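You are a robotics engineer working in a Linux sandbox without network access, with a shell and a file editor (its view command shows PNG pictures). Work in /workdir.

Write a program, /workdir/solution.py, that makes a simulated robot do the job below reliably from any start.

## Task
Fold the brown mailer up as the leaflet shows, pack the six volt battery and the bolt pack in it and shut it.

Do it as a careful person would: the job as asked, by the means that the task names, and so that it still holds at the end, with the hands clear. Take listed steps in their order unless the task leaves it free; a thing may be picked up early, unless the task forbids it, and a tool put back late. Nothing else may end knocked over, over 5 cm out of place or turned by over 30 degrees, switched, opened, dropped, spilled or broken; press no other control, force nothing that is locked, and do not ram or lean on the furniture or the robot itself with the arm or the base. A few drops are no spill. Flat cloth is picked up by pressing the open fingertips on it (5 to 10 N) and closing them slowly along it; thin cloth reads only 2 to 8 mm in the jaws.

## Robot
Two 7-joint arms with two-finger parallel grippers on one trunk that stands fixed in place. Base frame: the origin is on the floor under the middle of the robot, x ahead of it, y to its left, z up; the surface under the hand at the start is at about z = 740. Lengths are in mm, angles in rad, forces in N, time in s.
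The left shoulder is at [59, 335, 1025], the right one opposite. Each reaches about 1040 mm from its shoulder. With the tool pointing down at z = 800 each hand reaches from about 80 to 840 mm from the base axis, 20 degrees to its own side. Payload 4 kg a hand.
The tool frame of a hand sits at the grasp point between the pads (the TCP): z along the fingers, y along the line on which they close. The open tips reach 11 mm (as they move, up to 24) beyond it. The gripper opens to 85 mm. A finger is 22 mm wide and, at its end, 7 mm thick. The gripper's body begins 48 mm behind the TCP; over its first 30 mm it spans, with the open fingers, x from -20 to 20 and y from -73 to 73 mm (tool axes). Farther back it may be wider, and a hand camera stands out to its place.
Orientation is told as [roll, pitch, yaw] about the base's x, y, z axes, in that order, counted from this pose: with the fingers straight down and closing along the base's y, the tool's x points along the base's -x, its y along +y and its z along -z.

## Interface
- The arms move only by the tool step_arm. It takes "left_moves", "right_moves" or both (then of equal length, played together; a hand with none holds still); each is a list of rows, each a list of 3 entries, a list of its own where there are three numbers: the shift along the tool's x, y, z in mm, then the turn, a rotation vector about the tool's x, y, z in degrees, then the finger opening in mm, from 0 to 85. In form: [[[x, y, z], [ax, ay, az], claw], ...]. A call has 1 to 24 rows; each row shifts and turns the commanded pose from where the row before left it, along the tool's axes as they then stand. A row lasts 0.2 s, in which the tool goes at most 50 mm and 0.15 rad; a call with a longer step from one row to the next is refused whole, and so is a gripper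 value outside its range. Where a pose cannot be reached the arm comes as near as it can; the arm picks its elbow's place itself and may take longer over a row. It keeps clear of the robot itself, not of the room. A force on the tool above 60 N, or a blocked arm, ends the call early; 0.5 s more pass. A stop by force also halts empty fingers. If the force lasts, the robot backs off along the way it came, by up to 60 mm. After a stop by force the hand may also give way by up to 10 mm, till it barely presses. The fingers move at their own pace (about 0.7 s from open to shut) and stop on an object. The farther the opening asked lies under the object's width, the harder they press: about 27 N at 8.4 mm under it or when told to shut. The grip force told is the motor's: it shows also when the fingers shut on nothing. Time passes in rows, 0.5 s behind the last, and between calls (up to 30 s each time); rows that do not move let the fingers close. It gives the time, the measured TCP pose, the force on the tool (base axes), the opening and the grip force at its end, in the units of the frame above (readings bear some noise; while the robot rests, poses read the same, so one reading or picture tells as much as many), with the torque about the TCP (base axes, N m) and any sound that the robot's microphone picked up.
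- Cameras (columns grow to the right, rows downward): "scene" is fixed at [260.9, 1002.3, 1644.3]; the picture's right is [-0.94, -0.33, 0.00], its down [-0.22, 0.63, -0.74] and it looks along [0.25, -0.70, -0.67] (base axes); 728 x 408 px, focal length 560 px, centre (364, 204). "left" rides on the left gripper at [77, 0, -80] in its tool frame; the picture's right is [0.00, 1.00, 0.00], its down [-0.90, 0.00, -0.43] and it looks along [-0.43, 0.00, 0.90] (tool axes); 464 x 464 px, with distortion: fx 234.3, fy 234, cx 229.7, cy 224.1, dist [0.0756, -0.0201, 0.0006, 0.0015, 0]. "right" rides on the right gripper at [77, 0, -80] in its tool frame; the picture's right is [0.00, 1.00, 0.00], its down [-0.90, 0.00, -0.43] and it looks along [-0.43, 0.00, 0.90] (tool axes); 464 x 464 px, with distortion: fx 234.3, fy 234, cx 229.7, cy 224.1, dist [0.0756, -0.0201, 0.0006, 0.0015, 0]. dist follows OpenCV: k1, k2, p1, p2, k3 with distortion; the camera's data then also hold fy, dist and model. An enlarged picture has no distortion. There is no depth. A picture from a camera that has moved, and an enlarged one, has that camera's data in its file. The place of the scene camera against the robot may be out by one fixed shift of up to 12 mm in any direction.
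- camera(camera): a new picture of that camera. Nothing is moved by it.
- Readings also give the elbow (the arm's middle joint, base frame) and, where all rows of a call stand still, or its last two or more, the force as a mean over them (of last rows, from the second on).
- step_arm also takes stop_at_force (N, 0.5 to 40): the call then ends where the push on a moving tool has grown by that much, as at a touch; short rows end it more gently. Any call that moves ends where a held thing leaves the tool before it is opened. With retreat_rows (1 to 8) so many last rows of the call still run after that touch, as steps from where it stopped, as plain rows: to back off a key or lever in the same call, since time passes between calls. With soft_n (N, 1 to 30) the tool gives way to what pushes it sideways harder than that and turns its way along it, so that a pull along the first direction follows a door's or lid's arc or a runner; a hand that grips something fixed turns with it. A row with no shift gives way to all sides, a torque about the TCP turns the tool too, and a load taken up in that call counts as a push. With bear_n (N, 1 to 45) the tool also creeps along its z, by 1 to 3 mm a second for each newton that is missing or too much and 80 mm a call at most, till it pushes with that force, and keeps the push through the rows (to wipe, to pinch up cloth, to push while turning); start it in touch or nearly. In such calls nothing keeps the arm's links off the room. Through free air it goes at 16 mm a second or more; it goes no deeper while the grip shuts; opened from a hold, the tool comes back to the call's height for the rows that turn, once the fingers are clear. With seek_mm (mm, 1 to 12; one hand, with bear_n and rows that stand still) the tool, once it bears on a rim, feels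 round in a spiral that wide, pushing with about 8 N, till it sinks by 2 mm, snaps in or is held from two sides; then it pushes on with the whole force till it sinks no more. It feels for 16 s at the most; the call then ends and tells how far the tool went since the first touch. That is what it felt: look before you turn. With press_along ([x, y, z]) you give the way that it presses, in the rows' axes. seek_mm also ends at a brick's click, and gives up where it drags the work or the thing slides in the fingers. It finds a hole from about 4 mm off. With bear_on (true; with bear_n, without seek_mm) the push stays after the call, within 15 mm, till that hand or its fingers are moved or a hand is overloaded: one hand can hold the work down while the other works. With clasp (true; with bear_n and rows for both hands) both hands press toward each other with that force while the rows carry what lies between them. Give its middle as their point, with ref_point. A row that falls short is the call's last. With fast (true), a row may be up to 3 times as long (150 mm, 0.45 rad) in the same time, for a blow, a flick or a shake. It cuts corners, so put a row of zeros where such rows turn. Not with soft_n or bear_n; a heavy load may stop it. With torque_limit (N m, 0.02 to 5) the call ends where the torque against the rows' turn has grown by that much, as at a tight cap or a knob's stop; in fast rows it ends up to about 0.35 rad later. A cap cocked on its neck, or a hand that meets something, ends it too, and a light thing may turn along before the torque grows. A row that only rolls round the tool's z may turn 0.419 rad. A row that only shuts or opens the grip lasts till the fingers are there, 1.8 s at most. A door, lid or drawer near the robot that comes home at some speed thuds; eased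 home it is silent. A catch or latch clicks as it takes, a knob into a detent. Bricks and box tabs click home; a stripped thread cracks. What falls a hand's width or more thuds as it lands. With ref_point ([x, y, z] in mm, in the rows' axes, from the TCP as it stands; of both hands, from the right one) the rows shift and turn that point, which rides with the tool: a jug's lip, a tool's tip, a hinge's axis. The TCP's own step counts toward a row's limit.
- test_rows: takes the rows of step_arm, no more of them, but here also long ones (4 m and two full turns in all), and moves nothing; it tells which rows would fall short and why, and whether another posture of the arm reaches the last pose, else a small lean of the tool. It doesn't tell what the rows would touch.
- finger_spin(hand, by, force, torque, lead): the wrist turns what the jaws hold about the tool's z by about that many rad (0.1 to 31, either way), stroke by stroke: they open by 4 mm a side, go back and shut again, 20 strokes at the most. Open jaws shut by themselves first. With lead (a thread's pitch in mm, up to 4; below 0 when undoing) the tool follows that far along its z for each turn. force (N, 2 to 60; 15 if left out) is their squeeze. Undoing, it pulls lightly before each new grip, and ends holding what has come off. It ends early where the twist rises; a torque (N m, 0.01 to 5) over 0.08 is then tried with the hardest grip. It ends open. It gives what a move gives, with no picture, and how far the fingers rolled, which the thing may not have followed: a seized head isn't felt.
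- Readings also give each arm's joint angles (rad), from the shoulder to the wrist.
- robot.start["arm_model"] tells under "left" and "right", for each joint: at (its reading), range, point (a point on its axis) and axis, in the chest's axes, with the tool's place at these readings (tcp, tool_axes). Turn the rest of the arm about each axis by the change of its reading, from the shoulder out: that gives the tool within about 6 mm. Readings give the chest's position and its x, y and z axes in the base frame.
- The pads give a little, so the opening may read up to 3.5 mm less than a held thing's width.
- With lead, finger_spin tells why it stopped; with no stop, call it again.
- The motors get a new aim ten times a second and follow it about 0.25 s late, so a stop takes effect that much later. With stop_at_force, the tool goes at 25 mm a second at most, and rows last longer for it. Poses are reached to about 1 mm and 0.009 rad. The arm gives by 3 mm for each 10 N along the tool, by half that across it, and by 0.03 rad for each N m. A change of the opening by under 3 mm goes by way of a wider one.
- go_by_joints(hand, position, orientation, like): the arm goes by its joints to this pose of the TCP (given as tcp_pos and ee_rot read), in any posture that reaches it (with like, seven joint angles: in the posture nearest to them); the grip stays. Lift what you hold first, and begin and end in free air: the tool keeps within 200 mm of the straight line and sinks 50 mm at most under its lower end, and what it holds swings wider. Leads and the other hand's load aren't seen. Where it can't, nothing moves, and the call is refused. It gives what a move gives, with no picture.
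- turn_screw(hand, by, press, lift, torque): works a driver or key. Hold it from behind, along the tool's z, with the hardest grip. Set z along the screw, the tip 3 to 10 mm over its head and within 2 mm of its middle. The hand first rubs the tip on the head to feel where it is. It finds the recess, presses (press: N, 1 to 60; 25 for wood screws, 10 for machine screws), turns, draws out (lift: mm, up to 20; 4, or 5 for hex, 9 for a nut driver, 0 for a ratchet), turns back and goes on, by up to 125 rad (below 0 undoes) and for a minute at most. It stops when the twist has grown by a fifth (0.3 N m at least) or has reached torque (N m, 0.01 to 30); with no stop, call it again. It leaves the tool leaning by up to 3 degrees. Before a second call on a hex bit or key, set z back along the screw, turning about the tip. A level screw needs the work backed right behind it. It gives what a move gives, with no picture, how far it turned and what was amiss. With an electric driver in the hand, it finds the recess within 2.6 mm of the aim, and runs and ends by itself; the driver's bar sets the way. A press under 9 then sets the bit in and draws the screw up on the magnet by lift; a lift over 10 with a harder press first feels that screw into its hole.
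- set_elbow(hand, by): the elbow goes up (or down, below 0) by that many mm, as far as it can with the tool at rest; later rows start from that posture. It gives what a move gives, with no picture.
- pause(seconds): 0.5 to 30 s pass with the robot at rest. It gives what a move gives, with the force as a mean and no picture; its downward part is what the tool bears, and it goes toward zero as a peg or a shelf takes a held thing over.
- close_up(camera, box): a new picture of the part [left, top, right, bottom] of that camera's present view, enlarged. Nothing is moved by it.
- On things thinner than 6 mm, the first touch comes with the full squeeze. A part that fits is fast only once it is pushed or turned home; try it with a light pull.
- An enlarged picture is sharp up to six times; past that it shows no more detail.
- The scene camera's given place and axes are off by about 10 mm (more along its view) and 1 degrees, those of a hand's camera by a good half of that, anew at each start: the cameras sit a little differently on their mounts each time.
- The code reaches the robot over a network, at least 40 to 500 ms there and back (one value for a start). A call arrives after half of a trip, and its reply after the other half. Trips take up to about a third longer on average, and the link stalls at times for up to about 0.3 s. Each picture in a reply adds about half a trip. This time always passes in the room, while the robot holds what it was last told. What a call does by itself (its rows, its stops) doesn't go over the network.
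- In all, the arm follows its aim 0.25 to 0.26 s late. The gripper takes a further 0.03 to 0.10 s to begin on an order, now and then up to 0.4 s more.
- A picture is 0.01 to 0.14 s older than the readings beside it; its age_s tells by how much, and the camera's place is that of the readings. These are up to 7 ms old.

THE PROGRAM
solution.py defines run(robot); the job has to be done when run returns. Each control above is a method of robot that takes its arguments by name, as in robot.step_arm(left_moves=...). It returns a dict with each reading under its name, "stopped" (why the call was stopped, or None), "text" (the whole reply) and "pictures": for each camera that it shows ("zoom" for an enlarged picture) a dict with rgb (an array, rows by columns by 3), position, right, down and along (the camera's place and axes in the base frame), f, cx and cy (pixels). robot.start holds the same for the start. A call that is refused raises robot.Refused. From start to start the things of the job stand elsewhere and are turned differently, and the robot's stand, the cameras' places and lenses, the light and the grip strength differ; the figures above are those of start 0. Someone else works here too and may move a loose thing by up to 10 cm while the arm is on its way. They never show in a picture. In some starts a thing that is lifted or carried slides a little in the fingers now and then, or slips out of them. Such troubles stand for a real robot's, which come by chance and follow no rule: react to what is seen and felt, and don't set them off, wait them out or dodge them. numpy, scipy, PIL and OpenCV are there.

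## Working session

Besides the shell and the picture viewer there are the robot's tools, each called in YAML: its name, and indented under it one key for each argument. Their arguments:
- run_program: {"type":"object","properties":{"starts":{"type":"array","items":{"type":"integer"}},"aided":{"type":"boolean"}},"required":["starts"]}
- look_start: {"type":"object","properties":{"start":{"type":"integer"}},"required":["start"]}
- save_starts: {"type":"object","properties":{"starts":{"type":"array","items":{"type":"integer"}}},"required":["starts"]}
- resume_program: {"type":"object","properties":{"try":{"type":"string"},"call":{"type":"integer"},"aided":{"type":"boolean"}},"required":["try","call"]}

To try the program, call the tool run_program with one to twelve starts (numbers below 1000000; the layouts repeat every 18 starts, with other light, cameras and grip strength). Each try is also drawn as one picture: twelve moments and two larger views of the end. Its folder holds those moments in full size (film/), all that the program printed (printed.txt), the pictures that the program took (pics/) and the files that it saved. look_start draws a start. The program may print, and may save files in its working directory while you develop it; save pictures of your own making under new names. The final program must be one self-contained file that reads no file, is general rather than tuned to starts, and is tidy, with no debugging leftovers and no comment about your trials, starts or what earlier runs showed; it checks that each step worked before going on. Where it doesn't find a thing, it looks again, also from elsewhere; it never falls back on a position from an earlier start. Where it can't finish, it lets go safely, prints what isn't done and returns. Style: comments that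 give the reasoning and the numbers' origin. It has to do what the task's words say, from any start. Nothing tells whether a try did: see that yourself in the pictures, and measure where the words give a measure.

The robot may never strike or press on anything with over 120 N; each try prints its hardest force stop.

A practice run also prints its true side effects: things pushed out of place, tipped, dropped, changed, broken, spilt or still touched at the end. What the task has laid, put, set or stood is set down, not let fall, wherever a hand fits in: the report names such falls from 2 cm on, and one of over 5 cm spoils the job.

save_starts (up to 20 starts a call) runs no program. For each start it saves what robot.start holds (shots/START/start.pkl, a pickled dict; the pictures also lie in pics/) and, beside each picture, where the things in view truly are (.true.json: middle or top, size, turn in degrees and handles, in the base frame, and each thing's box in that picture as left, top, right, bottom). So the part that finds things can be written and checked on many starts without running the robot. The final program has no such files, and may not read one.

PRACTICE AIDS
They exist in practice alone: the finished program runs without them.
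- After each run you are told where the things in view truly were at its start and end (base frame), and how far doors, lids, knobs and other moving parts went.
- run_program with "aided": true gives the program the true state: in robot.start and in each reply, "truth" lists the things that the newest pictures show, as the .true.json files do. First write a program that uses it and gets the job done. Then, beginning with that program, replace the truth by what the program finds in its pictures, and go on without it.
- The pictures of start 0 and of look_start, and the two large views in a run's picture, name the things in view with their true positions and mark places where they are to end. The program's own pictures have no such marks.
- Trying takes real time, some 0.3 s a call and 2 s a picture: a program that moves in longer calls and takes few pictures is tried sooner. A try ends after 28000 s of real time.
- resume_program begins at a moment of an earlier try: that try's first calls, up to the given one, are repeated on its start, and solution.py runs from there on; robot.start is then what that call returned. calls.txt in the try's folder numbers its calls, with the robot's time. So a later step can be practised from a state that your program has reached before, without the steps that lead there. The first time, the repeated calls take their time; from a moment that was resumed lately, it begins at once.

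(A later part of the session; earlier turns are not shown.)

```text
truly, at the start (base frame, mm): brown mailer middle [428.0, 70.0, 741.0], turned -70.0 degrees; six volt battery middle [514.0, 437.0, 752.0], turned -26.0 degrees; brown mailer inside top [431.0, 71.0, 743.0], turned -70.0 degrees; bolt pack middle [583.0, -198.0, 749.0], turned 75.0 degrees; brown mailer right inner wall middle [497.0, -119.0, 741.0], turned to 0.0 degrees (shut 90.0, open 0.0); brown mailer right wall top middle [485.0, -85.0, 741.0], turned to 0.0 degrees (shut 90.0, open 0.0); brown mailer right outer wall middle [472.0, -50.0, 741.0], turned to -0.0 degrees (shut 90.0, open 0.0); brown mailer right back ear middle [548.0, -7.0, 741.0], turned to 0.0 degrees (shut 90.0, open 0.0); brown mailer right front ear middle [386.0, -67.0, 741.0], turned to -0.0 degrees (shut 90.0, open 0.0); brown mailer right lid wing middle [628.0, 29.0, 741.0], turned to 0.0 degrees (shut 90.0, open 0.0); brown mailer left back ear middle [470.0, 206.0, 741.0], turned to 0.0 degrees (shut 90.0, open 0.0); brown mailer back wall middle [510.0, 100.0, 741.0], turned to -0.0 degrees (shut 90.0, open 0.0); brown mailer left lid wing middle [554.0, 230.0, 741.0], turned to 0.0 degrees (shut 90.0, open 0.0); brown mailer left wall top middle [371.0, 225.0, 741.0], turned to 0.0 degrees (shut 90.0, open 0.0); brown mailer left inner wall middle [358.0, 259.0, 741.0], turned to 0.0 degrees (shut 90.0, open 0.0); brown mailer left outer wall middle [384.0, 189.0, 741.0], turned to -0.0 degrees (shut 90.0, open 0.0)
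truly, at the end (base frame, mm): brown mailer middle [485.0, -5.0, 741.0], turned -86.0 degrees; brown mailer left wall top middle [479.0, 85.0, 809.0], turned to 91.6 degrees (shut 90.0, open 0.0); brown mailer right wall top middle [491.0, -95.0, 809.0], turned to 92.4 degrees (shut 90.0, open 0.0); brown mailer left outer wall middle [478.0, 88.0, 776.0], turned to 89.6 degrees (shut 90.0, open 0.0); brown mailer right outer wall middle [491.0, -98.0, 776.0], turned to 89.6 degrees (shut 90.0, open 0.0); brown mailer right front ear middle [460.0, -97.0, 775.0], turned to 89.6 degrees (shut 90.0, open 0.0); brown mailer left inner wall middle [479.0, 81.0, 776.0], turned to 87.8 degrees (shut 90.0, open 0.0); brown mailer left front ear middle [447.0, 83.0, 775.0], turned to 89.5 degrees (shut 90.0, open 0.0); brown mailer right inner wall middle [491.0, -91.0, 776.0], turned to 87.0 degrees (shut 90.0, open 0.0); brown mailer left lid wing middle [481.0, 75.0, 782.0], turned to 95.8 degrees (shut 90.0, open 0.0); brown mailer right lid wing middle [492.0, -85.0, 782.0], turned to 93.1 degrees (shut 90.0, open 0.0); brown mailer lid middle [485.0, -5.0, 807.0], turned to 91.3 degrees (shut 90.0, open 0.0); brown mailer back wall middle [538.0, -1.0, 776.0], turned to 91.1 degrees (shut 90.0, open 0.0); brown mailer tuck flap middle [433.0, -8.0, 774.0], turned to 88.3 degrees (shut 90.0, open 0.0); brown mailer front wall middle [430.0, -9.0, 775.0], turned to 87.9 degrees (shut 90.0, open 0.0); leaflet middle [863.0, 39.0, 873.0], turned -104.0 degrees
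truly, parts that move: brown mailer right inner wall turns from 90 (shut) to 0 (open) degrees: 0 at the start, 0 to 109.3 on the way, 87 at the end; brown mailer right wall top turns from 90 (shut) to 0 (open) degrees: 0 at the start, 0 to 99 on the way, 92.4 at the end; brown mailer right outer wall turns from 90 (shut) to 0 (open) degrees: -0 at the start, -0.1 to 90.4 on the way, 89.6 at the end; brown mailer right back ear turns from 90 (shut) to 0 (open) degrees: 0 at the start, -39.4 to 155.8 on the way, 89.5 at the end; brown mailer right front ear turns from 90 (shut) to 0 (open) degrees: -0 at the start, -25.1 to 158.4 on the way, 89.6 at the end; brown mailer right lid wing turns from 90 (shut) to 0 (open) degrees: 0 at the start, 0 to 161.4 on the way, 93.1 at the end; brown mailer left back ear turns from 90 (shut) to 0 (open) degrees: 0 at the start, -39.4 to 155.8 on the way, 89.5 at the end; brown mailer back wall turns from 90 (shut) to 0 (open) degrees: -0 at the start, -0.4 to 150.9 on the way, 91.1 at the end
The mailer is folded, packed and shut.

start 1021: the program ran to its end; ended at 810 s after 453 calls; force stops 0; side effects: none; picture: runs/057_start1021/film.png
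truly, at the start (base frame, mm): brown mailer middle [509.0, -38.0, 741.0], turned -27.0 degrees; six volt battery middle [420.0, 260.0, 752.0], turned 86.0 degrees; brown mailer inside top [511.0, -35.0, 743.0], turned -27.0 degrees; bolt pack middle [681.0, -382.0, 749.0], turned 10.0 degrees; brown mailer left lid wing middle [492.0, 166.0, 741.0], turned to 0.0 degrees (shut 90.0, open 0.0); brown mailer lid middle [588.0, 118.0, 741.0], turned to -0.0 degrees (shut 90.0, open 0.0); brown mailer tuck flap middle [625.0, 191.0, 741.0], turned to -0.0 degrees (shut 90.0, open 0.0); brown mailer left back ear middle [447.0, 90.0, 741.0], turned to 0.0 degrees (shut 90.0, open 0.0); brown mailer back wall middle [549.0, 40.0, 741.0], turned to -0.0 degrees (shut 90.0, open 0.0); brown mailer left outer wall middle [396.0, 19.0, 741.0], turned to -0.0 degrees (shut 90.0, open 0.0); brown mailer left wall top middle [362.0, 36.0, 741.0], turned to 0.0 degrees (shut 90.0, open 0.0); brown mailer right lid wing middle [684.0, 69.0, 741.0], turned to 0.0 degrees (shut 90.0, open 0.0); brown mailer right front ear middle [572.0, -167.0, 741.0], turned to -0.0 degrees (shut 90.0, open 0.0); brown mailer front wall middle [470.0, -116.0, 741.0], turned to 0.0 degrees (shut 90.0, open 0.0); brown mailer left inner wall middle [329.0, 53.0, 741.0], turned to 0.0 degrees (shut 90.0, open 0.0); brown mailer right back ear middle [650.0, -12.0, 741.0], turned to 0.0 degrees (shut 90.0, open 0.0)
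truly, at the end (base frame, mm): brown mailer middle [492.0, -5.0, 741.0], turned -89.0 degrees; brown mailer right wall top middle [493.0, -95.0, 810.0], turned to 90.3 degrees (shut 90.0, open 0.0); brown mailer left wall top middle [491.0, 86.0, 809.0], turned to 90.8 degrees (shut 90.0, open 0.0); brown mailer right outer wall middle [493.0, -98.0, 776.0], turned to 89.6 degrees (shut 90.0, open 0.0); brown mailer left outer wall middle [491.0, 89.0, 776.0], turned to 89.6 degrees (shut 90.0, open 0.0); brown mailer right front ear middle [462.0, -95.0, 775.0], turned to 89.7 degrees (shut 90.0, open 0.0); brown mailer right inner wall middle [493.0, -91.0, 776.0], turned to 89.1 degrees (shut 90.0, open 0.0); brown mailer left inner wall middle [491.0, 82.0, 776.0], turned to 88.5 degrees (shut 90.0, open 0.0); brown mailer right lid wing middle [495.0, -85.0, 782.0], turned to 94.2 degrees (shut 90.0, open 0.0); brown mailer lid middle [492.0, -5.0, 807.0], turned to 91.3 degrees (shut 90.0, open 0.0); brown mailer tuck flap middle [441.0, -5.0, 775.0], turned to 88.3 degrees (shut 90.0, open 0.0); brown mailer front wall middle [437.0, -5.0, 775.0], turned to 88.4 degrees (shut 90.0, open 0.0); brown mailer back wall middle [545.0, -4.0, 776.0], turned to 91.1 degrees (shut 90.0, open 0.0); leaflet middle [887.0, -45.0, 873.0], turned -94.0 degrees
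truly, parts that move: brown mailer left lid wing turns from 90 (shut) to 0 (open) degrees: 0 at the start, 0 to 160.6 on the way, 92.8 at the end; brown mailer lid turns from 90 (shut) to 0 (open) degrees: -0 at the start, -4.7 to 91.4 on the way, 91.3 at the end; brown mailer tuck flap turns from 90 (shut) to 0 (open) degrees: -0 at the start, -0 to 114.5 on the way, 88.3 at the end; brown mailer left back ear turns from 90 (shut) to 0 (open) degrees: 0 at the start, -41 to 157.9 on the way, 89.5 at the end; brown mailer back wall turns from 90 (shut) to 0 (open) degrees: -0 at the start, -0.4 to 151.3 on the way, 91.1 at the end; brown mailer left outer wall turns from 90 (shut) to 0 (open) degrees: -0 at the start, -2.6 to 90.5 on the way, 89.6 at the end; brown mailer left wall top turns from 90 (shut) to 0 (open) degrees: 0 at the start, -1 to 98.7 on the way, 90.8 at the end; brown mailer right lid wing turns from 90 (shut) to 0 (open) degrees: 0 at the start, 0 to 162.7 on the way, 94.2 at the end
The mailer is folded, packed and shut.

start 1024: the program ran to its end; ended at 728 s after 461 calls; force stops 0; side effects: none; picture: runs/057_start1024/film.png
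truly, at the start (base frame, mm): brown mailer middle [631.0, -4.0, 741.0], turned 59.0 degrees; six volt battery middle [450.0, 389.0, 752.0], turned -122.0 degrees; brown mailer inside top [627.0, -2.0, 743.0], turned 59.0 degrees; bolt pack middle [654.0, -236.0, 749.0], turned 133.0 degrees; brown mailer left inner wall middle [527.0, -177.0, 741.0], turned to 0.0 degrees (shut 90.0, open 0.0); brown mailer left wall top middle [546.0, -145.0, 741.0], turned to 0.0 degrees (shut 90.0, open 0.0); brown mailer left outer wall middle [565.0, -113.0, 741.0], turned to -0.0 degrees (shut 90.0, open 0.0); brown mailer left back ear middle [498.0, -57.0, 741.0], turned to 0.0 degrees (shut 90.0, open 0.0); brown mailer left front ear middle [647.0, -146.0, 741.0], turned to -0.0 degrees (shut 90.0, open 0.0); brown mailer tuck flap middle [410.0, 128.0, 741.0], turned to -0.0 degrees (shut 90.0, open 0.0); brown mailer right lid wing middle [536.0, 178.0, 741.0], turned to 0.0 degrees (shut 90.0, open 0.0); brown mailer lid middle [481.0, 86.0, 741.0], turned to -0.0 degrees (shut 90.0, open 0.0); brown mailer left lid wing middle [426.0, -6.0, 741.0], turned to 0.0 degrees (shut 90.0, open 0.0); brown mailer back wall middle [555.0, 42.0, 741.0], turned to -0.0 degrees (shut 90.0, open 0.0); brown mailer front wall middle [706.0, -49.0, 741.0], turned to 0.0 degrees (shut 90.0, open 0.0); brown mailer right back ear middle [615.0, 138.0, 741.0], turned to 0.0 degrees (shut 90.0, open 0.0)
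truly, at the end (base frame, mm): brown mailer middle [489.0, -11.0, 741.0], turned -87.0 degrees; brown mailer left wall top middle [485.0, 79.0, 809.0], turned to 90.9 degrees (shut 90.0, open 0.0); brown mailer right wall top middle [493.0, -101.0, 810.0], turned to 89.5 degrees (shut 90.0, open 0.0); brown mailer left outer wall middle [485.0, 82.0, 776.0], turned to 89.6 degrees (shut 90.0, open 0.0); brown mailer right outer wall middle [493.0, -105.0, 776.0], turned to 89.6 degrees (shut 90.0, open 0.0); brown mailer left inner wall middle [485.0, 75.0, 776.0], turned to 88.5 degrees (shut 90.0, open 0.0); brown mailer right inner wall middle [493.0, -98.0, 776.0], turned to 89.8 degrees (shut 90.0, open 0.0); brown mailer left lid wing middle [487.0, 69.0, 782.0], turned to 92.9 degrees (shut 90.0, open 0.0); brown mailer lid middle [489.0, -11.0, 807.0], turned to 91.3 degrees (shut 90.0, open 0.0); brown mailer back wall middle [542.0, -9.0, 776.0], turned to 91.1 degrees (shut 90.0, open 0.0); brown mailer tuck flap middle [438.0, -14.0, 774.0], turned to 88.3 degrees (shut 90.0, open 0.0); brown mailer front wall middle [435.0, -14.0, 775.0], turned to 89.1 degrees (shut 90.0, open 0.0)
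truly, parts that move: brown mailer left inner wall turns from 90 (shut) to 0 (open) degrees: 0 at the start, 0 to 110 on the way, 88.5 at the end; brown mailer left wall top turns from 90 (shut) to 0 (open) degrees: 0 at the start, -0.8 to 99 on the way, 90.9 at the end; brown mailer left outer wall turns from 90 (shut) to 0 (open) degrees: -0 at the start, -3 to 90.5 on the way, 89.6 at the end; brown mailer left back ear turns from 90 (shut) to 0 (open) degrees: 0 at the start, -43.9 to 159 on the way, 89.5 at the end; brown mailer left front ear turns from 90 (shut) to 0 (open) degrees: -0 at the start, -26 to 161 on the way, 89.5 at the end; brown mailer tuck flap turns from 90 (shut) to 0 (open) degrees: -0 at the start, -0 to 115.3 on the way, 88.3 at the end; brown mailer right lid wing turns from 90 (shut) to 0 (open) degrees: 0 at the start, 0 to 163.8 on the way, 94.9 at the end; brown mailer lid turns from 90 (shut) to 0 (open) degrees: -0 at the start, -4.5 to 91.4 on the way, 91.3 at the end
The mailer is folded, packed and shut.

start 1025: the program ran to its end; ended at 515 s after 297 calls; force stops 0; side effects: none; picture: runs/057_start1025/film.png
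truly, at the start (base frame, mm): brown mailer middle [527.0, -59.0, 741.0], turned -117.0 degrees; six volt battery middle [675.0, 338.0, 752.0], turned -2.0 degrees; brown mailer inside top [531.0, -61.0, 743.0], turned -117.0 degrees; bolt pack middle [579.0, -372.0, 749.0], turned 127.0 degrees; brown mailer right inner wall middle [434.0, -238.0, 741.0], turned to 0.0 degrees (shut 90.0, open 0.0); brown mailer right wall top middle [451.0, -206.0, 741.0], turned to 0.0 degrees (shut 90.0, open 0.0); brown mailer right outer wall middle [468.0, -173.0, 741.0], turned to -0.0 degrees (shut 90.0, open 0.0); brown mailer right back ear middle [552.0, -200.0, 741.0], turned to 0.0 degrees (shut 90.0, open 0.0); brown mailer right lid wing middle [633.0, -235.0, 741.0], turned to 0.0 degrees (shut 90.0, open 0.0); brown mailer right front ear middle [398.0, -121.0, 741.0], turned to -0.0 degrees (shut 90.0, open 0.0); brown mailer left front ear middle [503.0, 82.0, 741.0], turned to -0.0 degrees (shut 90.0, open 0.0); brown mailer left inner wall middle [620.0, 120.0, 741.0], turned to 0.0 degrees (shut 90.0, open 0.0); brown mailer back wall middle [605.0, -100.0, 741.0], turned to -0.0 degrees (shut 90.0, open 0.0); brown mailer left wall top middle [603.0, 87.0, 741.0], turned to 0.0 degrees (shut 90.0, open 0.0); brown mailer left outer wall middle [586.0, 54.0, 741.0], turned to -0.0 degrees (shut 90.0, open 0.0); brown mailer lid middle [682.0, -140.0, 741.0], turned to -0.0 degrees (shut 90.0, open 0.0)
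truly, at the end (base frame, mm): brown mailer middle [470.0, 3.0, 741.0], turned -90.0 degrees; six volt battery middle [613.0, 424.0, 752.0], turned 20.0 degrees; brown mailer inside top [474.0, 3.0, 743.0], turned -90.0 degrees; bolt pack middle [596.0, -427.0, 749.0], turned 160.0 degrees; brown mailer left lid wing middle [537.0, 110.0, 861.0], turned to 0.1 degrees (shut 90.0, open 0.0); brown mailer left inner wall middle [471.0, 205.0, 742.0], turned to 1.0 degrees (shut 90.0, open 0.0); brown mailer right lid wing middle [536.0, -104.0, 861.0], turned to 0.1 degrees (shut 90.0, open 0.0); brown mailer right inner wall middle [468.0, -198.0, 742.0], turned to -0.0 degrees (shut 90.0, open 0.0); brown mailer left wall top middle [471.0, 168.0, 742.0], turned to -0.2 degrees (shut 90.0, open 0.0); brown mailer right wall top middle [469.0, -161.0, 742.0], turned to 0.0 degrees (shut 90.0, open 0.0); brown mailer left back ear middle [535.0, 116.0, 773.0], turned to -16.6 degrees (shut 90.0, open 0.0); brown mailer right back ear middle [533.0, -110.0, 773.0], turned to -16.6 degrees (shut 90.0, open 0.0); brown mailer left front ear middle [409.0, 117.0, 773.0], turned to -8.3 degrees (shut 90.0, open 0.0); brown mailer left outer wall middle [470.0, 131.0, 742.0], turned to 0.1 degrees (shut 90.0, open 0.0); brown mailer right outer wall middle [469.0, -124.0, 742.0], turned to 0.3 degrees (shut 90.0, open 0.0); brown mailer right front ear middle [408.0, -110.0, 773.0], turned to -8.1 degrees (shut 90.0, open 0.0)
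truly, parts that move: brown mailer right inner wall turns from 90 (shut) to 0 (open) degrees: 0 at the start, 0 to 0 on the way, -0 at the end; brown mailer right wall top turns from 90 (shut) to 0 (open) degrees: 0 at the start, 0 to 0 on the way, 0 at the end; brown mailer right outer wall turns from 90 (shut) to 0 (open) degrees: -0 at the start, -0 to 0.8 on the way, 0.3 at the end; brown mailer right back ear turns from 90 (shut) to 0 (open) degrees: 0 at the start, -34.5 to 0.1 on the way, -16.6 at the end; brown mailer right lid wing turns from 90 (shut) to 0 (open) degrees: 0 at the start, 0 to 0.1 on the way, 0.1 at the end; brown mailer right front ear turns from 90 (shut) to 0 (open) degrees: -0 at the start, -24 to -0 on the way, -8.1 at the end; brown mailer left front ear turns from 90 (shut) to 0 (open) degrees: -0 at the start, -24 to -0 on the way, -8.3 at the end; brown mailer left inner wall turns from 90 (shut) to 0 (open) degrees: 0 at the start, 0 to 7.2 on the way, 1 at the end
finding the things: the flat mailer was not found
folding the right ears: the mailer was not found again
while letting go: the mailer was not found again
folding the right ears: the mailer does not look as expected
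while letting go: the mailer was not found again
folding the right ears: the mailer does not look as expected
while letting go: the mailer was not found again
folding the right ears: the mailer does not look as expected
while letting go: the mailer was not found again
folding the right ears: the mailer does not look as expected
while letting go: the mailer was not found again
Not done: folding the right ears, folding the left ears, locking the left side, locking the right side, packing the battery, packing the bolt pack, folding the left wing, folding the right wing, shutting the lid.
```

```bash
cd /workdir && md5sum solution.py tmp/final_b.py && ls && ls tries 2>/dev/null | tail; cat dev/sv.py; cat src/c_vision.py
```

```text
7fe2f436fc459317b96a0bf190fd4de6  solution.py
7fe2f436fc459317b96a0bf190fd4de6  tmp/final_b.py
__pycache__
dev
pics
runs
shots
solution.py
src
src_v1
src_v2
src_v3
src_v4
start0
tmp
# offline survey from a run's pictures: sv.py RUN [attempt] [pic]
import sys, glob, json
exec(''.join(open(f).read() for f in sorted(glob.glob('/workdir/src/[a-e]_*.py'))))
_src = open('/workdir/dev/v1.py').read(); exec(_src[_src.index('def overlay'):_src.index("if __name__")])
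np.set_printoptions(precision=2, suppress=True, linewidth=200)
def load(f):
    p = json.load(open(f[:-4] + '.json')); p['rgb'] = cv2.imread(f)[..., ::-1].copy(); return p
def go(run, k=0, pic=False):
    fs = sorted(glob.glob(f'/workdir/runs/{run}/pics/*.png'))
    scene = [f for f in fs if f.endswith('000_scene.png')][0]
    fs = [f for f in fs if '/000_' not in f][7 * k:7 * k + 7]
    cams = {h: Camera(NAME[h], vec(8, 8, 8, 0.6, 0.6, 0.6)) for h in NAME}; cams['scene'] = Camera("scene", vec(12, 12, 15, 1.2, 1.2, 1.2))
    View(cams['scene'], load(scene))
    pics = [load(f) for f in fs]
    views = [View(cams[LEFT if 'left' in f else RIGHT if 'right' in f else 'scene'], p) for f, p in zip(fs, pics)]
    blank = Mailer()
    search(blank, views[-3:], range(250, 780, 16), range(-300, 301, 16), range(0, 360, 10)); a = blank.frame.xyt
    spread = {"x": 30, "y": 30, "yaw": 20}
    fit(blank, views, spread, gates=(24, 16, 12, 10)); fit(blank, views, spread, list(cams.values()))
    print(run, a, blank.frame.xyt, np.array([misfit(blank, [v], 0) for v in views]), round(misfit(blank, views), 3), *[c.table_hue for c in cams.values()])
    if pic:
        ims = [cv2.resize(i, (i.shape[1] * 400 // i.shape[0], 400), interpolation=cv2.INTER_AREA) for i in overlay(views, pics, [blank])]
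        row = lambda a: cv2.resize(np.hstack(a), (1600, 400))
        cv2.imwrite('/workdir/tmp/sv.jpg', np.vstack([row(ims[:4]), row(ims[4:])]))
    return views, blank
if __name__ == '__main__':
    for r in sys.argv[1:]: go(r, 0, True)


# ----------------------------------------------------------------------------
# The things, as convex solids. Sizes are measured on close-ups of them.
# ----------------------------------------------------------------------------

def rectangle(x0, x1, y0, y1):
    return [(x0, y0), (x1, y0), (x1, y1), (x0, y1)]


def prism(outline, z0, z1):
    return np.array([(x, y, z) for z in (z0, z1) for x, y in outline], float)


def blank_panels():
    """name: (parent, point on the crease, its axis, outline), in the flat blank.

    x runs along the box, y from the front wall to the lid; a panel that comes
    in pairs is named with the sign of its x. The card is 3 thick and bends
    about its middle."""
    ear = [(90, 56.5), (136.5, 56.5), (140.3, 60), (140.3, 103), (116, 118), (90, 119.5)]
    wing = [(83, 125), (95, 127.5), (110, 136), (125, 150), (141.5, 170), (141.5, 199), (83, 220)]
    tuck = [(78, 227), (78, 266), (76.3, 274.4), (71.6, 281.6), (64.4, 286.3), (56, 288)]
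    panels = {
        "base": (None, -54 * Y, X, rectangle(-93.3, 93.3, -54, 54)),
        "front": ("base", -54 * Y, -X, rectangle(-90, 90, -122, -54)),
        "back": ("base", 54 * Y, X, rectangle(-90, 90, 54, 122)),
        "lid": ("back", 122 * Y, X, rectangle(-83, 83, 122, 227)),
        "tuck": ("lid", 227 * Y, X, tuck + [(-x, y) for x, y in tuck[::-1]])}
    for s in (-1, 1):
        for name, parent, crease, outline in (
                ("front ear", "front", 90, [(x, -y) for x, y in ear]),
                ("back ear", "back", 90, ear),
                ("wing", "lid", 82, wing),
                ("outer", "base", 93.3, rectangle(93.3, 161.3, -55.5, 55.5)),
                ("top", ("outer", s), 161.3, rectangle(161.3, 168.2, -53, 53)),
                ("inner", ("top", s), 168.2, [(168.2, -51), (234.3, -48.2), (234.3, 48.2), (168.2, 51)])):
            panels[name, s] = parent, s * crease * X, -s * Y, [(s * x, y) for x, y in outline]
    return {name: (parent, crease + 1.5 * Z, axis, prism(outline, 0, 3))
            for name, (parent, crease, axis, outline) in panels.items()}


PANELS = blank_panels()


class Thing:
    """A state (x, y, yaw and more) with a shape that the pictures can be held against."""

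    def __init__(self, name, colour, size=None):
        self.name, self.colour, self.size = name, colour, size
        self.state = dict.fromkeys(("x", "y", "yaw", "z", "pitch"), 0.0)

    @property
    def frame(self):
        return Frame(self.state["x"], self.state["y"], self.state["yaw"])

    def shape(self, state):
        length, width, height = self.size
        return [prism(rectangle(-length / 2, length / 2, -width / 2, width / 2), 0, height)]

    def solids(self, state):
        R = rot(Z, state["yaw"]) @ rot(Y, state["pitch"])
        return [vec(state["x"], state["y"], TABLE + state["z"]) + solid @ R.T for solid in self.shape(state)]


class Mailer(Thing):
    """Its state also holds the angle of every crease."""

    def __init__(self):
        super().__init__("mailer", "card")
        self.state.update(dict.fromkeys(PANELS, 0.0))

    def shape(self, state):
        placed, solids = {None: (np.eye(3), np.zeros(3))}, []
        for name, (parent, crease, axis, corners) in PANELS.items():
            R, t = placed[parent]
            Q = cv2.Rodrigues(axis * np.radians(state[name]))[0]
            R, t = placed[name] = R @ Q, t + R @ (crease - Q @ crease)
            solids.append(corners @ R.T + t)
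        return solids


# ----------------------------------------------------------------------------
# Seeing. Everything stands out from the table by its hue, so things are placed
# by fitting their outline to the border between the two colours.
# ----------------------------------------------------------------------------

class View:
    """One picture, rid of its distortion, with its pixels sorted by colour."""

    def __init__(self, camera, picture):
        self.camera = camera
        self.position = np.array(picture["position"], float)
        self.axes = np.array([picture[k] for k in ("right", "down", "along")], float)
        self.f = vec(picture["f"], picture.get("fy", picture["f"]))
        self.c = vec(picture["cx"], picture["cy"]) - 0.5
        rgb = np.asarray(picture["rgb"], np.float32)
        if picture.get("dist") is not None:
            K = np.array([[self.f[0], 0, self.c[0]], [0, self.f[1], self.c[1]], [0, 0, 1]])
            rgb = cv2.undistort(rgb, K, np.array(picture["dist"], float))
        rgb = cv2.GaussianBlur(rgb, (0, 0), 0.9) + 4
        self.size = np.array(rgb.shape[1::-1])
        # Log ratios red/green and green/blue hardly change in shadow.
        self.hue = np.log(rgb[..., :2] / rgb[..., 1:])
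        # The gripper is darker than 48, but so may be the box's floor; under 24 a hue is mere grain.
        lit, dim = rgb.max(axis=2) > 48, rgb.max(axis=2) > 24
        if camera.table_hue is None:
            camera.table_hue = self.table_hue(lit)
        u, v = np.moveaxis(self.hue - camera.table_hue, 2, 0)
        self.table = lit & (np.hypot(u, v) < 0.075)
        # Against the table, card reads (0.3, 0.33), grey and white things (0.15, 0.1),
        # the battery (-0.7, 0.6) and the pack (0.2, 1.3). Each share is 0 on the
        # thing's backdrop and a half on its border.
        self.share = {"card": (u + v) / 0.63, "green": (v - u) / 0.9, "yellow": (v - 1.1 * u) / 0.56}
        brown = dim & (u + v > 0.47) & (u > 0.2) & (abs(v - 1.15 * u) < 0.17)
        self.mask = {"card": lit & brown,
                     "green": dim & (v - u > 0.45) & (u < -0.12) & (v > 0.12),
                     "yellow": dim & (v > 0.65) & (u > 0) & (v > 2.1 * u)}
        self.backdrop = {colour: self.table | brown & (colour != "card") for colour in self.mask}
        # 1 where the colour is, -1 where it can't be, 0 where something may hide it.
        self.evidence = {colour: np.float32(mask) - self.backdrop[colour] for colour, mask in self.mask.items()}
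        self.borders = {}

    def table_hue(self, lit):
        """The coolest large patch of colour where the work lies."""
        spots = np.mgrid[350:650:8, -560:560:8, TABLE:TABLE + 1].reshape(3, -1).T
        hues = self.sample(self.hue, spots)[self.sample(lit, spots)]
        warmth = hues.sum(axis=1)
        return np.median(hues[warmth < np.percentile(warmth, 10) + 0.08], axis=0)

    def project(self, points):
        shift, turn = self.camera.error[:3], cv2.Rodrigues(np.radians(self.camera.error[3:]))[0]
        q = ((points - self.position) @ self.axes.T - shift) @ turn
        return self.c + self.f * q[..., :2] / np.maximum(q[..., 2:], 1e-3), q[..., 2]

    def at(self, image, pixels):
        """The image's values at pixels; zero outside of it."""
        inside = ((pixels > -0.5) & (pixels < self.size - 0.5)).all(axis=-1)
        u, v = np.moveaxis(np.where(inside[..., None], pixels + 0.5, 0).astype(int), -1, 0)
        return image[v, u] * inside.reshape(inside.shape + (1,) * (image.ndim - 2))

    def sample(self, image, points):
        return self.at(image, self.project(points)[0])

    def border(self, colour):
        """Points on the colour's border with the backdrop, and their outward normals."""
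        if colour not in self.borders:
            share = self.share[colour]
            inner = (share > 0.5).astype(np.uint8)
            v, u = np.nonzero(inner - cv2.erode(inner, cv2.getStructuringElement(cv2.MORPH_CROSS, (3, 3))))
            slope = np.column_stack([cv2.Sobel(share, cv2.CV_32F, dx, 1 - dx)[v, u] for dx in (1, 0)]) / 8
            steep = np.linalg.norm(slope, axis=1, keepdims=True) + 1e-6
            normals = -slope / steep
            points = np.column_stack([u, v]) + normals * np.minimum((share[v, u, None] - 0.5) / steep, 1)
            keep = (self.at(self.mask[colour], points - 3 * normals)
                    & self.at(self.backdrop[colour], points + 4 * normals))
            self.borders[colour] = points[keep], normals[keep]
        return self.borders[colour]

    def draw(self, solids):
        """The solids' silhouette, and the edges of their hulls as pairs of corner numbers."""
        pixels, depth = self.project(np.vstack(solids))
        image, edges, first = np.zeros(self.size[::-1], np.uint8), [], 0
        for solid in solids:
            own = np.arange(first, first + len(solid))
            first += len(solid)
            if depth[own].min() > 15:
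                hull = own[cv2.convexHull(pixels[own].astype(np.float32), returnPoints=False)[:, 0]]
                cv2.fillConvexPoly(image, np.round(pixels[hull] * 16).astype(np.int32), 1, shift=4)
                edges += zip(hull, np.roll(hull, -1))
        return image, np.array(edges, int).reshape(-1, 2), pixels

    def match(self, colour, solids, gate):
        """Border points within gate pixels of the silhouette, each with its edge."""
        image, edges, pixels = self.draw(solids)
        points, normals = self.border(colour)
        start, run = pixels[edges[:, 0]], pixels[edges[:, 1]] - pixels[edges[:, 0]]
        length = np.linalg.norm(run, axis=1) + 1e-9
        counts = np.minimum(length / 1.5, 600).astype(int)
        edge = np.repeat(np.arange(len(edges)), counts)
        t = (np.arange(len(edge)) - (np.cumsum(counts) - counts)[edge] + 0.5) / counts[edge]
        spots = start[edge] + run[edge] * t[:, None]
        outward = (run / length[:, None])[edge, ::-1] * (1, -1)
        free = self.at(1 - image, spots + 2.5 * outward) > 0
        if not free.any() or not len(points):
            return points[:0], edges[:0]
        # Normals count as well, so that a point does not take an edge that faces away.
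        tree = cKDTree(np.hstack([spots, 1.5 * gate * outward])[free])
        distance, nearest = tree.query(np.hstack([points, 1.5 * gate * normals]))
        near = distance < 1.3 * gate
        return points[near], edges[edge[free][nearest[near]]]

    def offsets(self, corners, points, edges):
        pixels = self.project(corners)[0]
        a, run = pixels[edges[:, 0]], pixels[edges[:, 1]] - pixels[edges[:, 0]]
        d = points - a
        return (d[:, 0] * run[:, 1] - d[:, 1] * run[:, 0]) / (np.linalg.norm(run, axis=1) + 1e-9)


class Camera:
    def __init__(self, name, spread):
        self.name, self.spread, self.table_hue = name, spread, None
        self.error = np.zeros(6)            # shift and turn on its mount, in its own axes


# How far a search's grid may leave a thing off, and the gates in pixels that draw it in from there.
ROUGHLY, WIDE_GATES = {"x": 30, "y": 30, "yaw": 20}, (24, 16, 12, 10)

WHOLE_TABLE = range(180, 800, 10), range(-600, 601, 10)     # as far as the hands reach


def fit(thing, views, spread, cameras=(), gates=(14, 10, 7, 5, 4, 3, 2.5, 2.5)):
    """Moves the entries of the thing's state named in spread until its outline lies on the border.

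    spread tells how far each may be off; the cameras given have their mounting
    error fitted too. Returns how far each entry may still be off."""
    keys = list(spread)
    prior = np.concatenate([[thing.state[k] for k in keys]] + [np.zeros(6) for _ in cameras])
    loose = np.concatenate([list(spread.values())] + [camera.spread for camera in cameras])
    p = np.concatenate([prior[:len(keys)]] + [camera.error for camera in cameras])

    def solids(p):
        thing.state.update(zip(keys, p))
        for camera, error in zip(cameras, p[len(keys):].reshape(-1, 6)):
            camera.error = error
        return thing.solids(thing.state)

    def offsets(p):
        corners = np.vstack(solids(p))
        return np.concatenate([view.offsets(corners, *pair) for view, pair in zip(views, pairs)])

    for gate in gates:
        pairs = [view.match(thing.colour, solids(p), gate) for view in views]
        r = offsets(p)
        J = np.column_stack([(offsets(p + 0.01 * e) - r) / 0.01 for e in np.eye(len(p))])
        # Neighbouring points err together, so each counts as good to 3 pixels only.
        weighted = J.T / (1 + (2.5 * r / gate) ** 2) / 3 ** 2
        covariance = np.linalg.inv(weighted @ J + np.diag(1 / loose ** 2))
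        p = p - covariance @ (weighted @ r + (p - prior) / loose ** 2)
    solids(p)
    return dict(zip(keys, np.sqrt(np.diag(covariance))))


def support(thing, views, state):
    solids = thing.solids(state)
    return sum(cv2.sumElems(view.evidence[thing.colour] * view.draw(solids)[0])[0] for view in views)


def misfit(thing, views, least=200):
    """The share of the thing's silhouette in which the backdrop shows; 1 if under least pixels of it are seen."""
    solids, right, wrong = thing.solids(thing.state), 0, 0
    for view in views:
        core = cv2.erode(view.draw(solids)[0], np.ones((5, 5), np.uint8)) > 0
        right += np.count_nonzero(core & view.mask[thing.colour])
        wrong += np.count_nonzero(core & view.backdrop[thing.colour])
    return wrong / max(right + wrong, 200) if right >= least else 1.0


def search(thing, views, xs, ys, yaws):
    """Puts the thing at the grid point where most of it falls on its colour.

    Some 150 spots on it pick a place for each turn; the whole silhouette picks among those."""
    spots = np.vstack([(solid + solid.mean(axis=0) * k) / (1 + k)
                       for solid in thing.shape(thing.state) for k in (0.2, 1.5)])
    spots = spots[::max(1, len(spots) // 150) | 1]
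    places = np.array([(x, y, TABLE + thing.state["z"]) for x in xs for y in ys])
    guesses = []
    for yaw in yaws:
        points = places[:, None] + spots @ rot(Z, yaw).T
        score = sum(view.sample(view.evidence[thing.colour], points).sum(axis=1) for view in views)
        guesses += [{"x": x, "y": y, "yaw": yaw} for x, y, _ in places[np.argsort(score)[-3:]]]
    thing.state.update(max(guesses, key=lambda guess: support(thing, views, thing.state | guess)))


def place_item(item, views, xs, ys):
    """Fits an item as lying flat or, after a fall, on its side. Tells whether it is seen."""
    length, width, height = item.size
    fits = []
    for size in ((length, width, height), (length, height, width)):
        item.size = size
        search(item, views, xs, ys, range(0, 180, 15))
        unsure = fit(item, views, {"x": 15, "y": 15, "yaw": 15})
        fits.append((support(item, views, item.state), item.size, dict(item.state), max(unsure.values())))
    _, item.size, item.state, unsure = max(fits, key=lambda found: found[0])
    # Glare on a glossy label can bleach a good part of it to the backdrop's hue.
    return misfit(item, views) < 0.35 and unsure < 4
```

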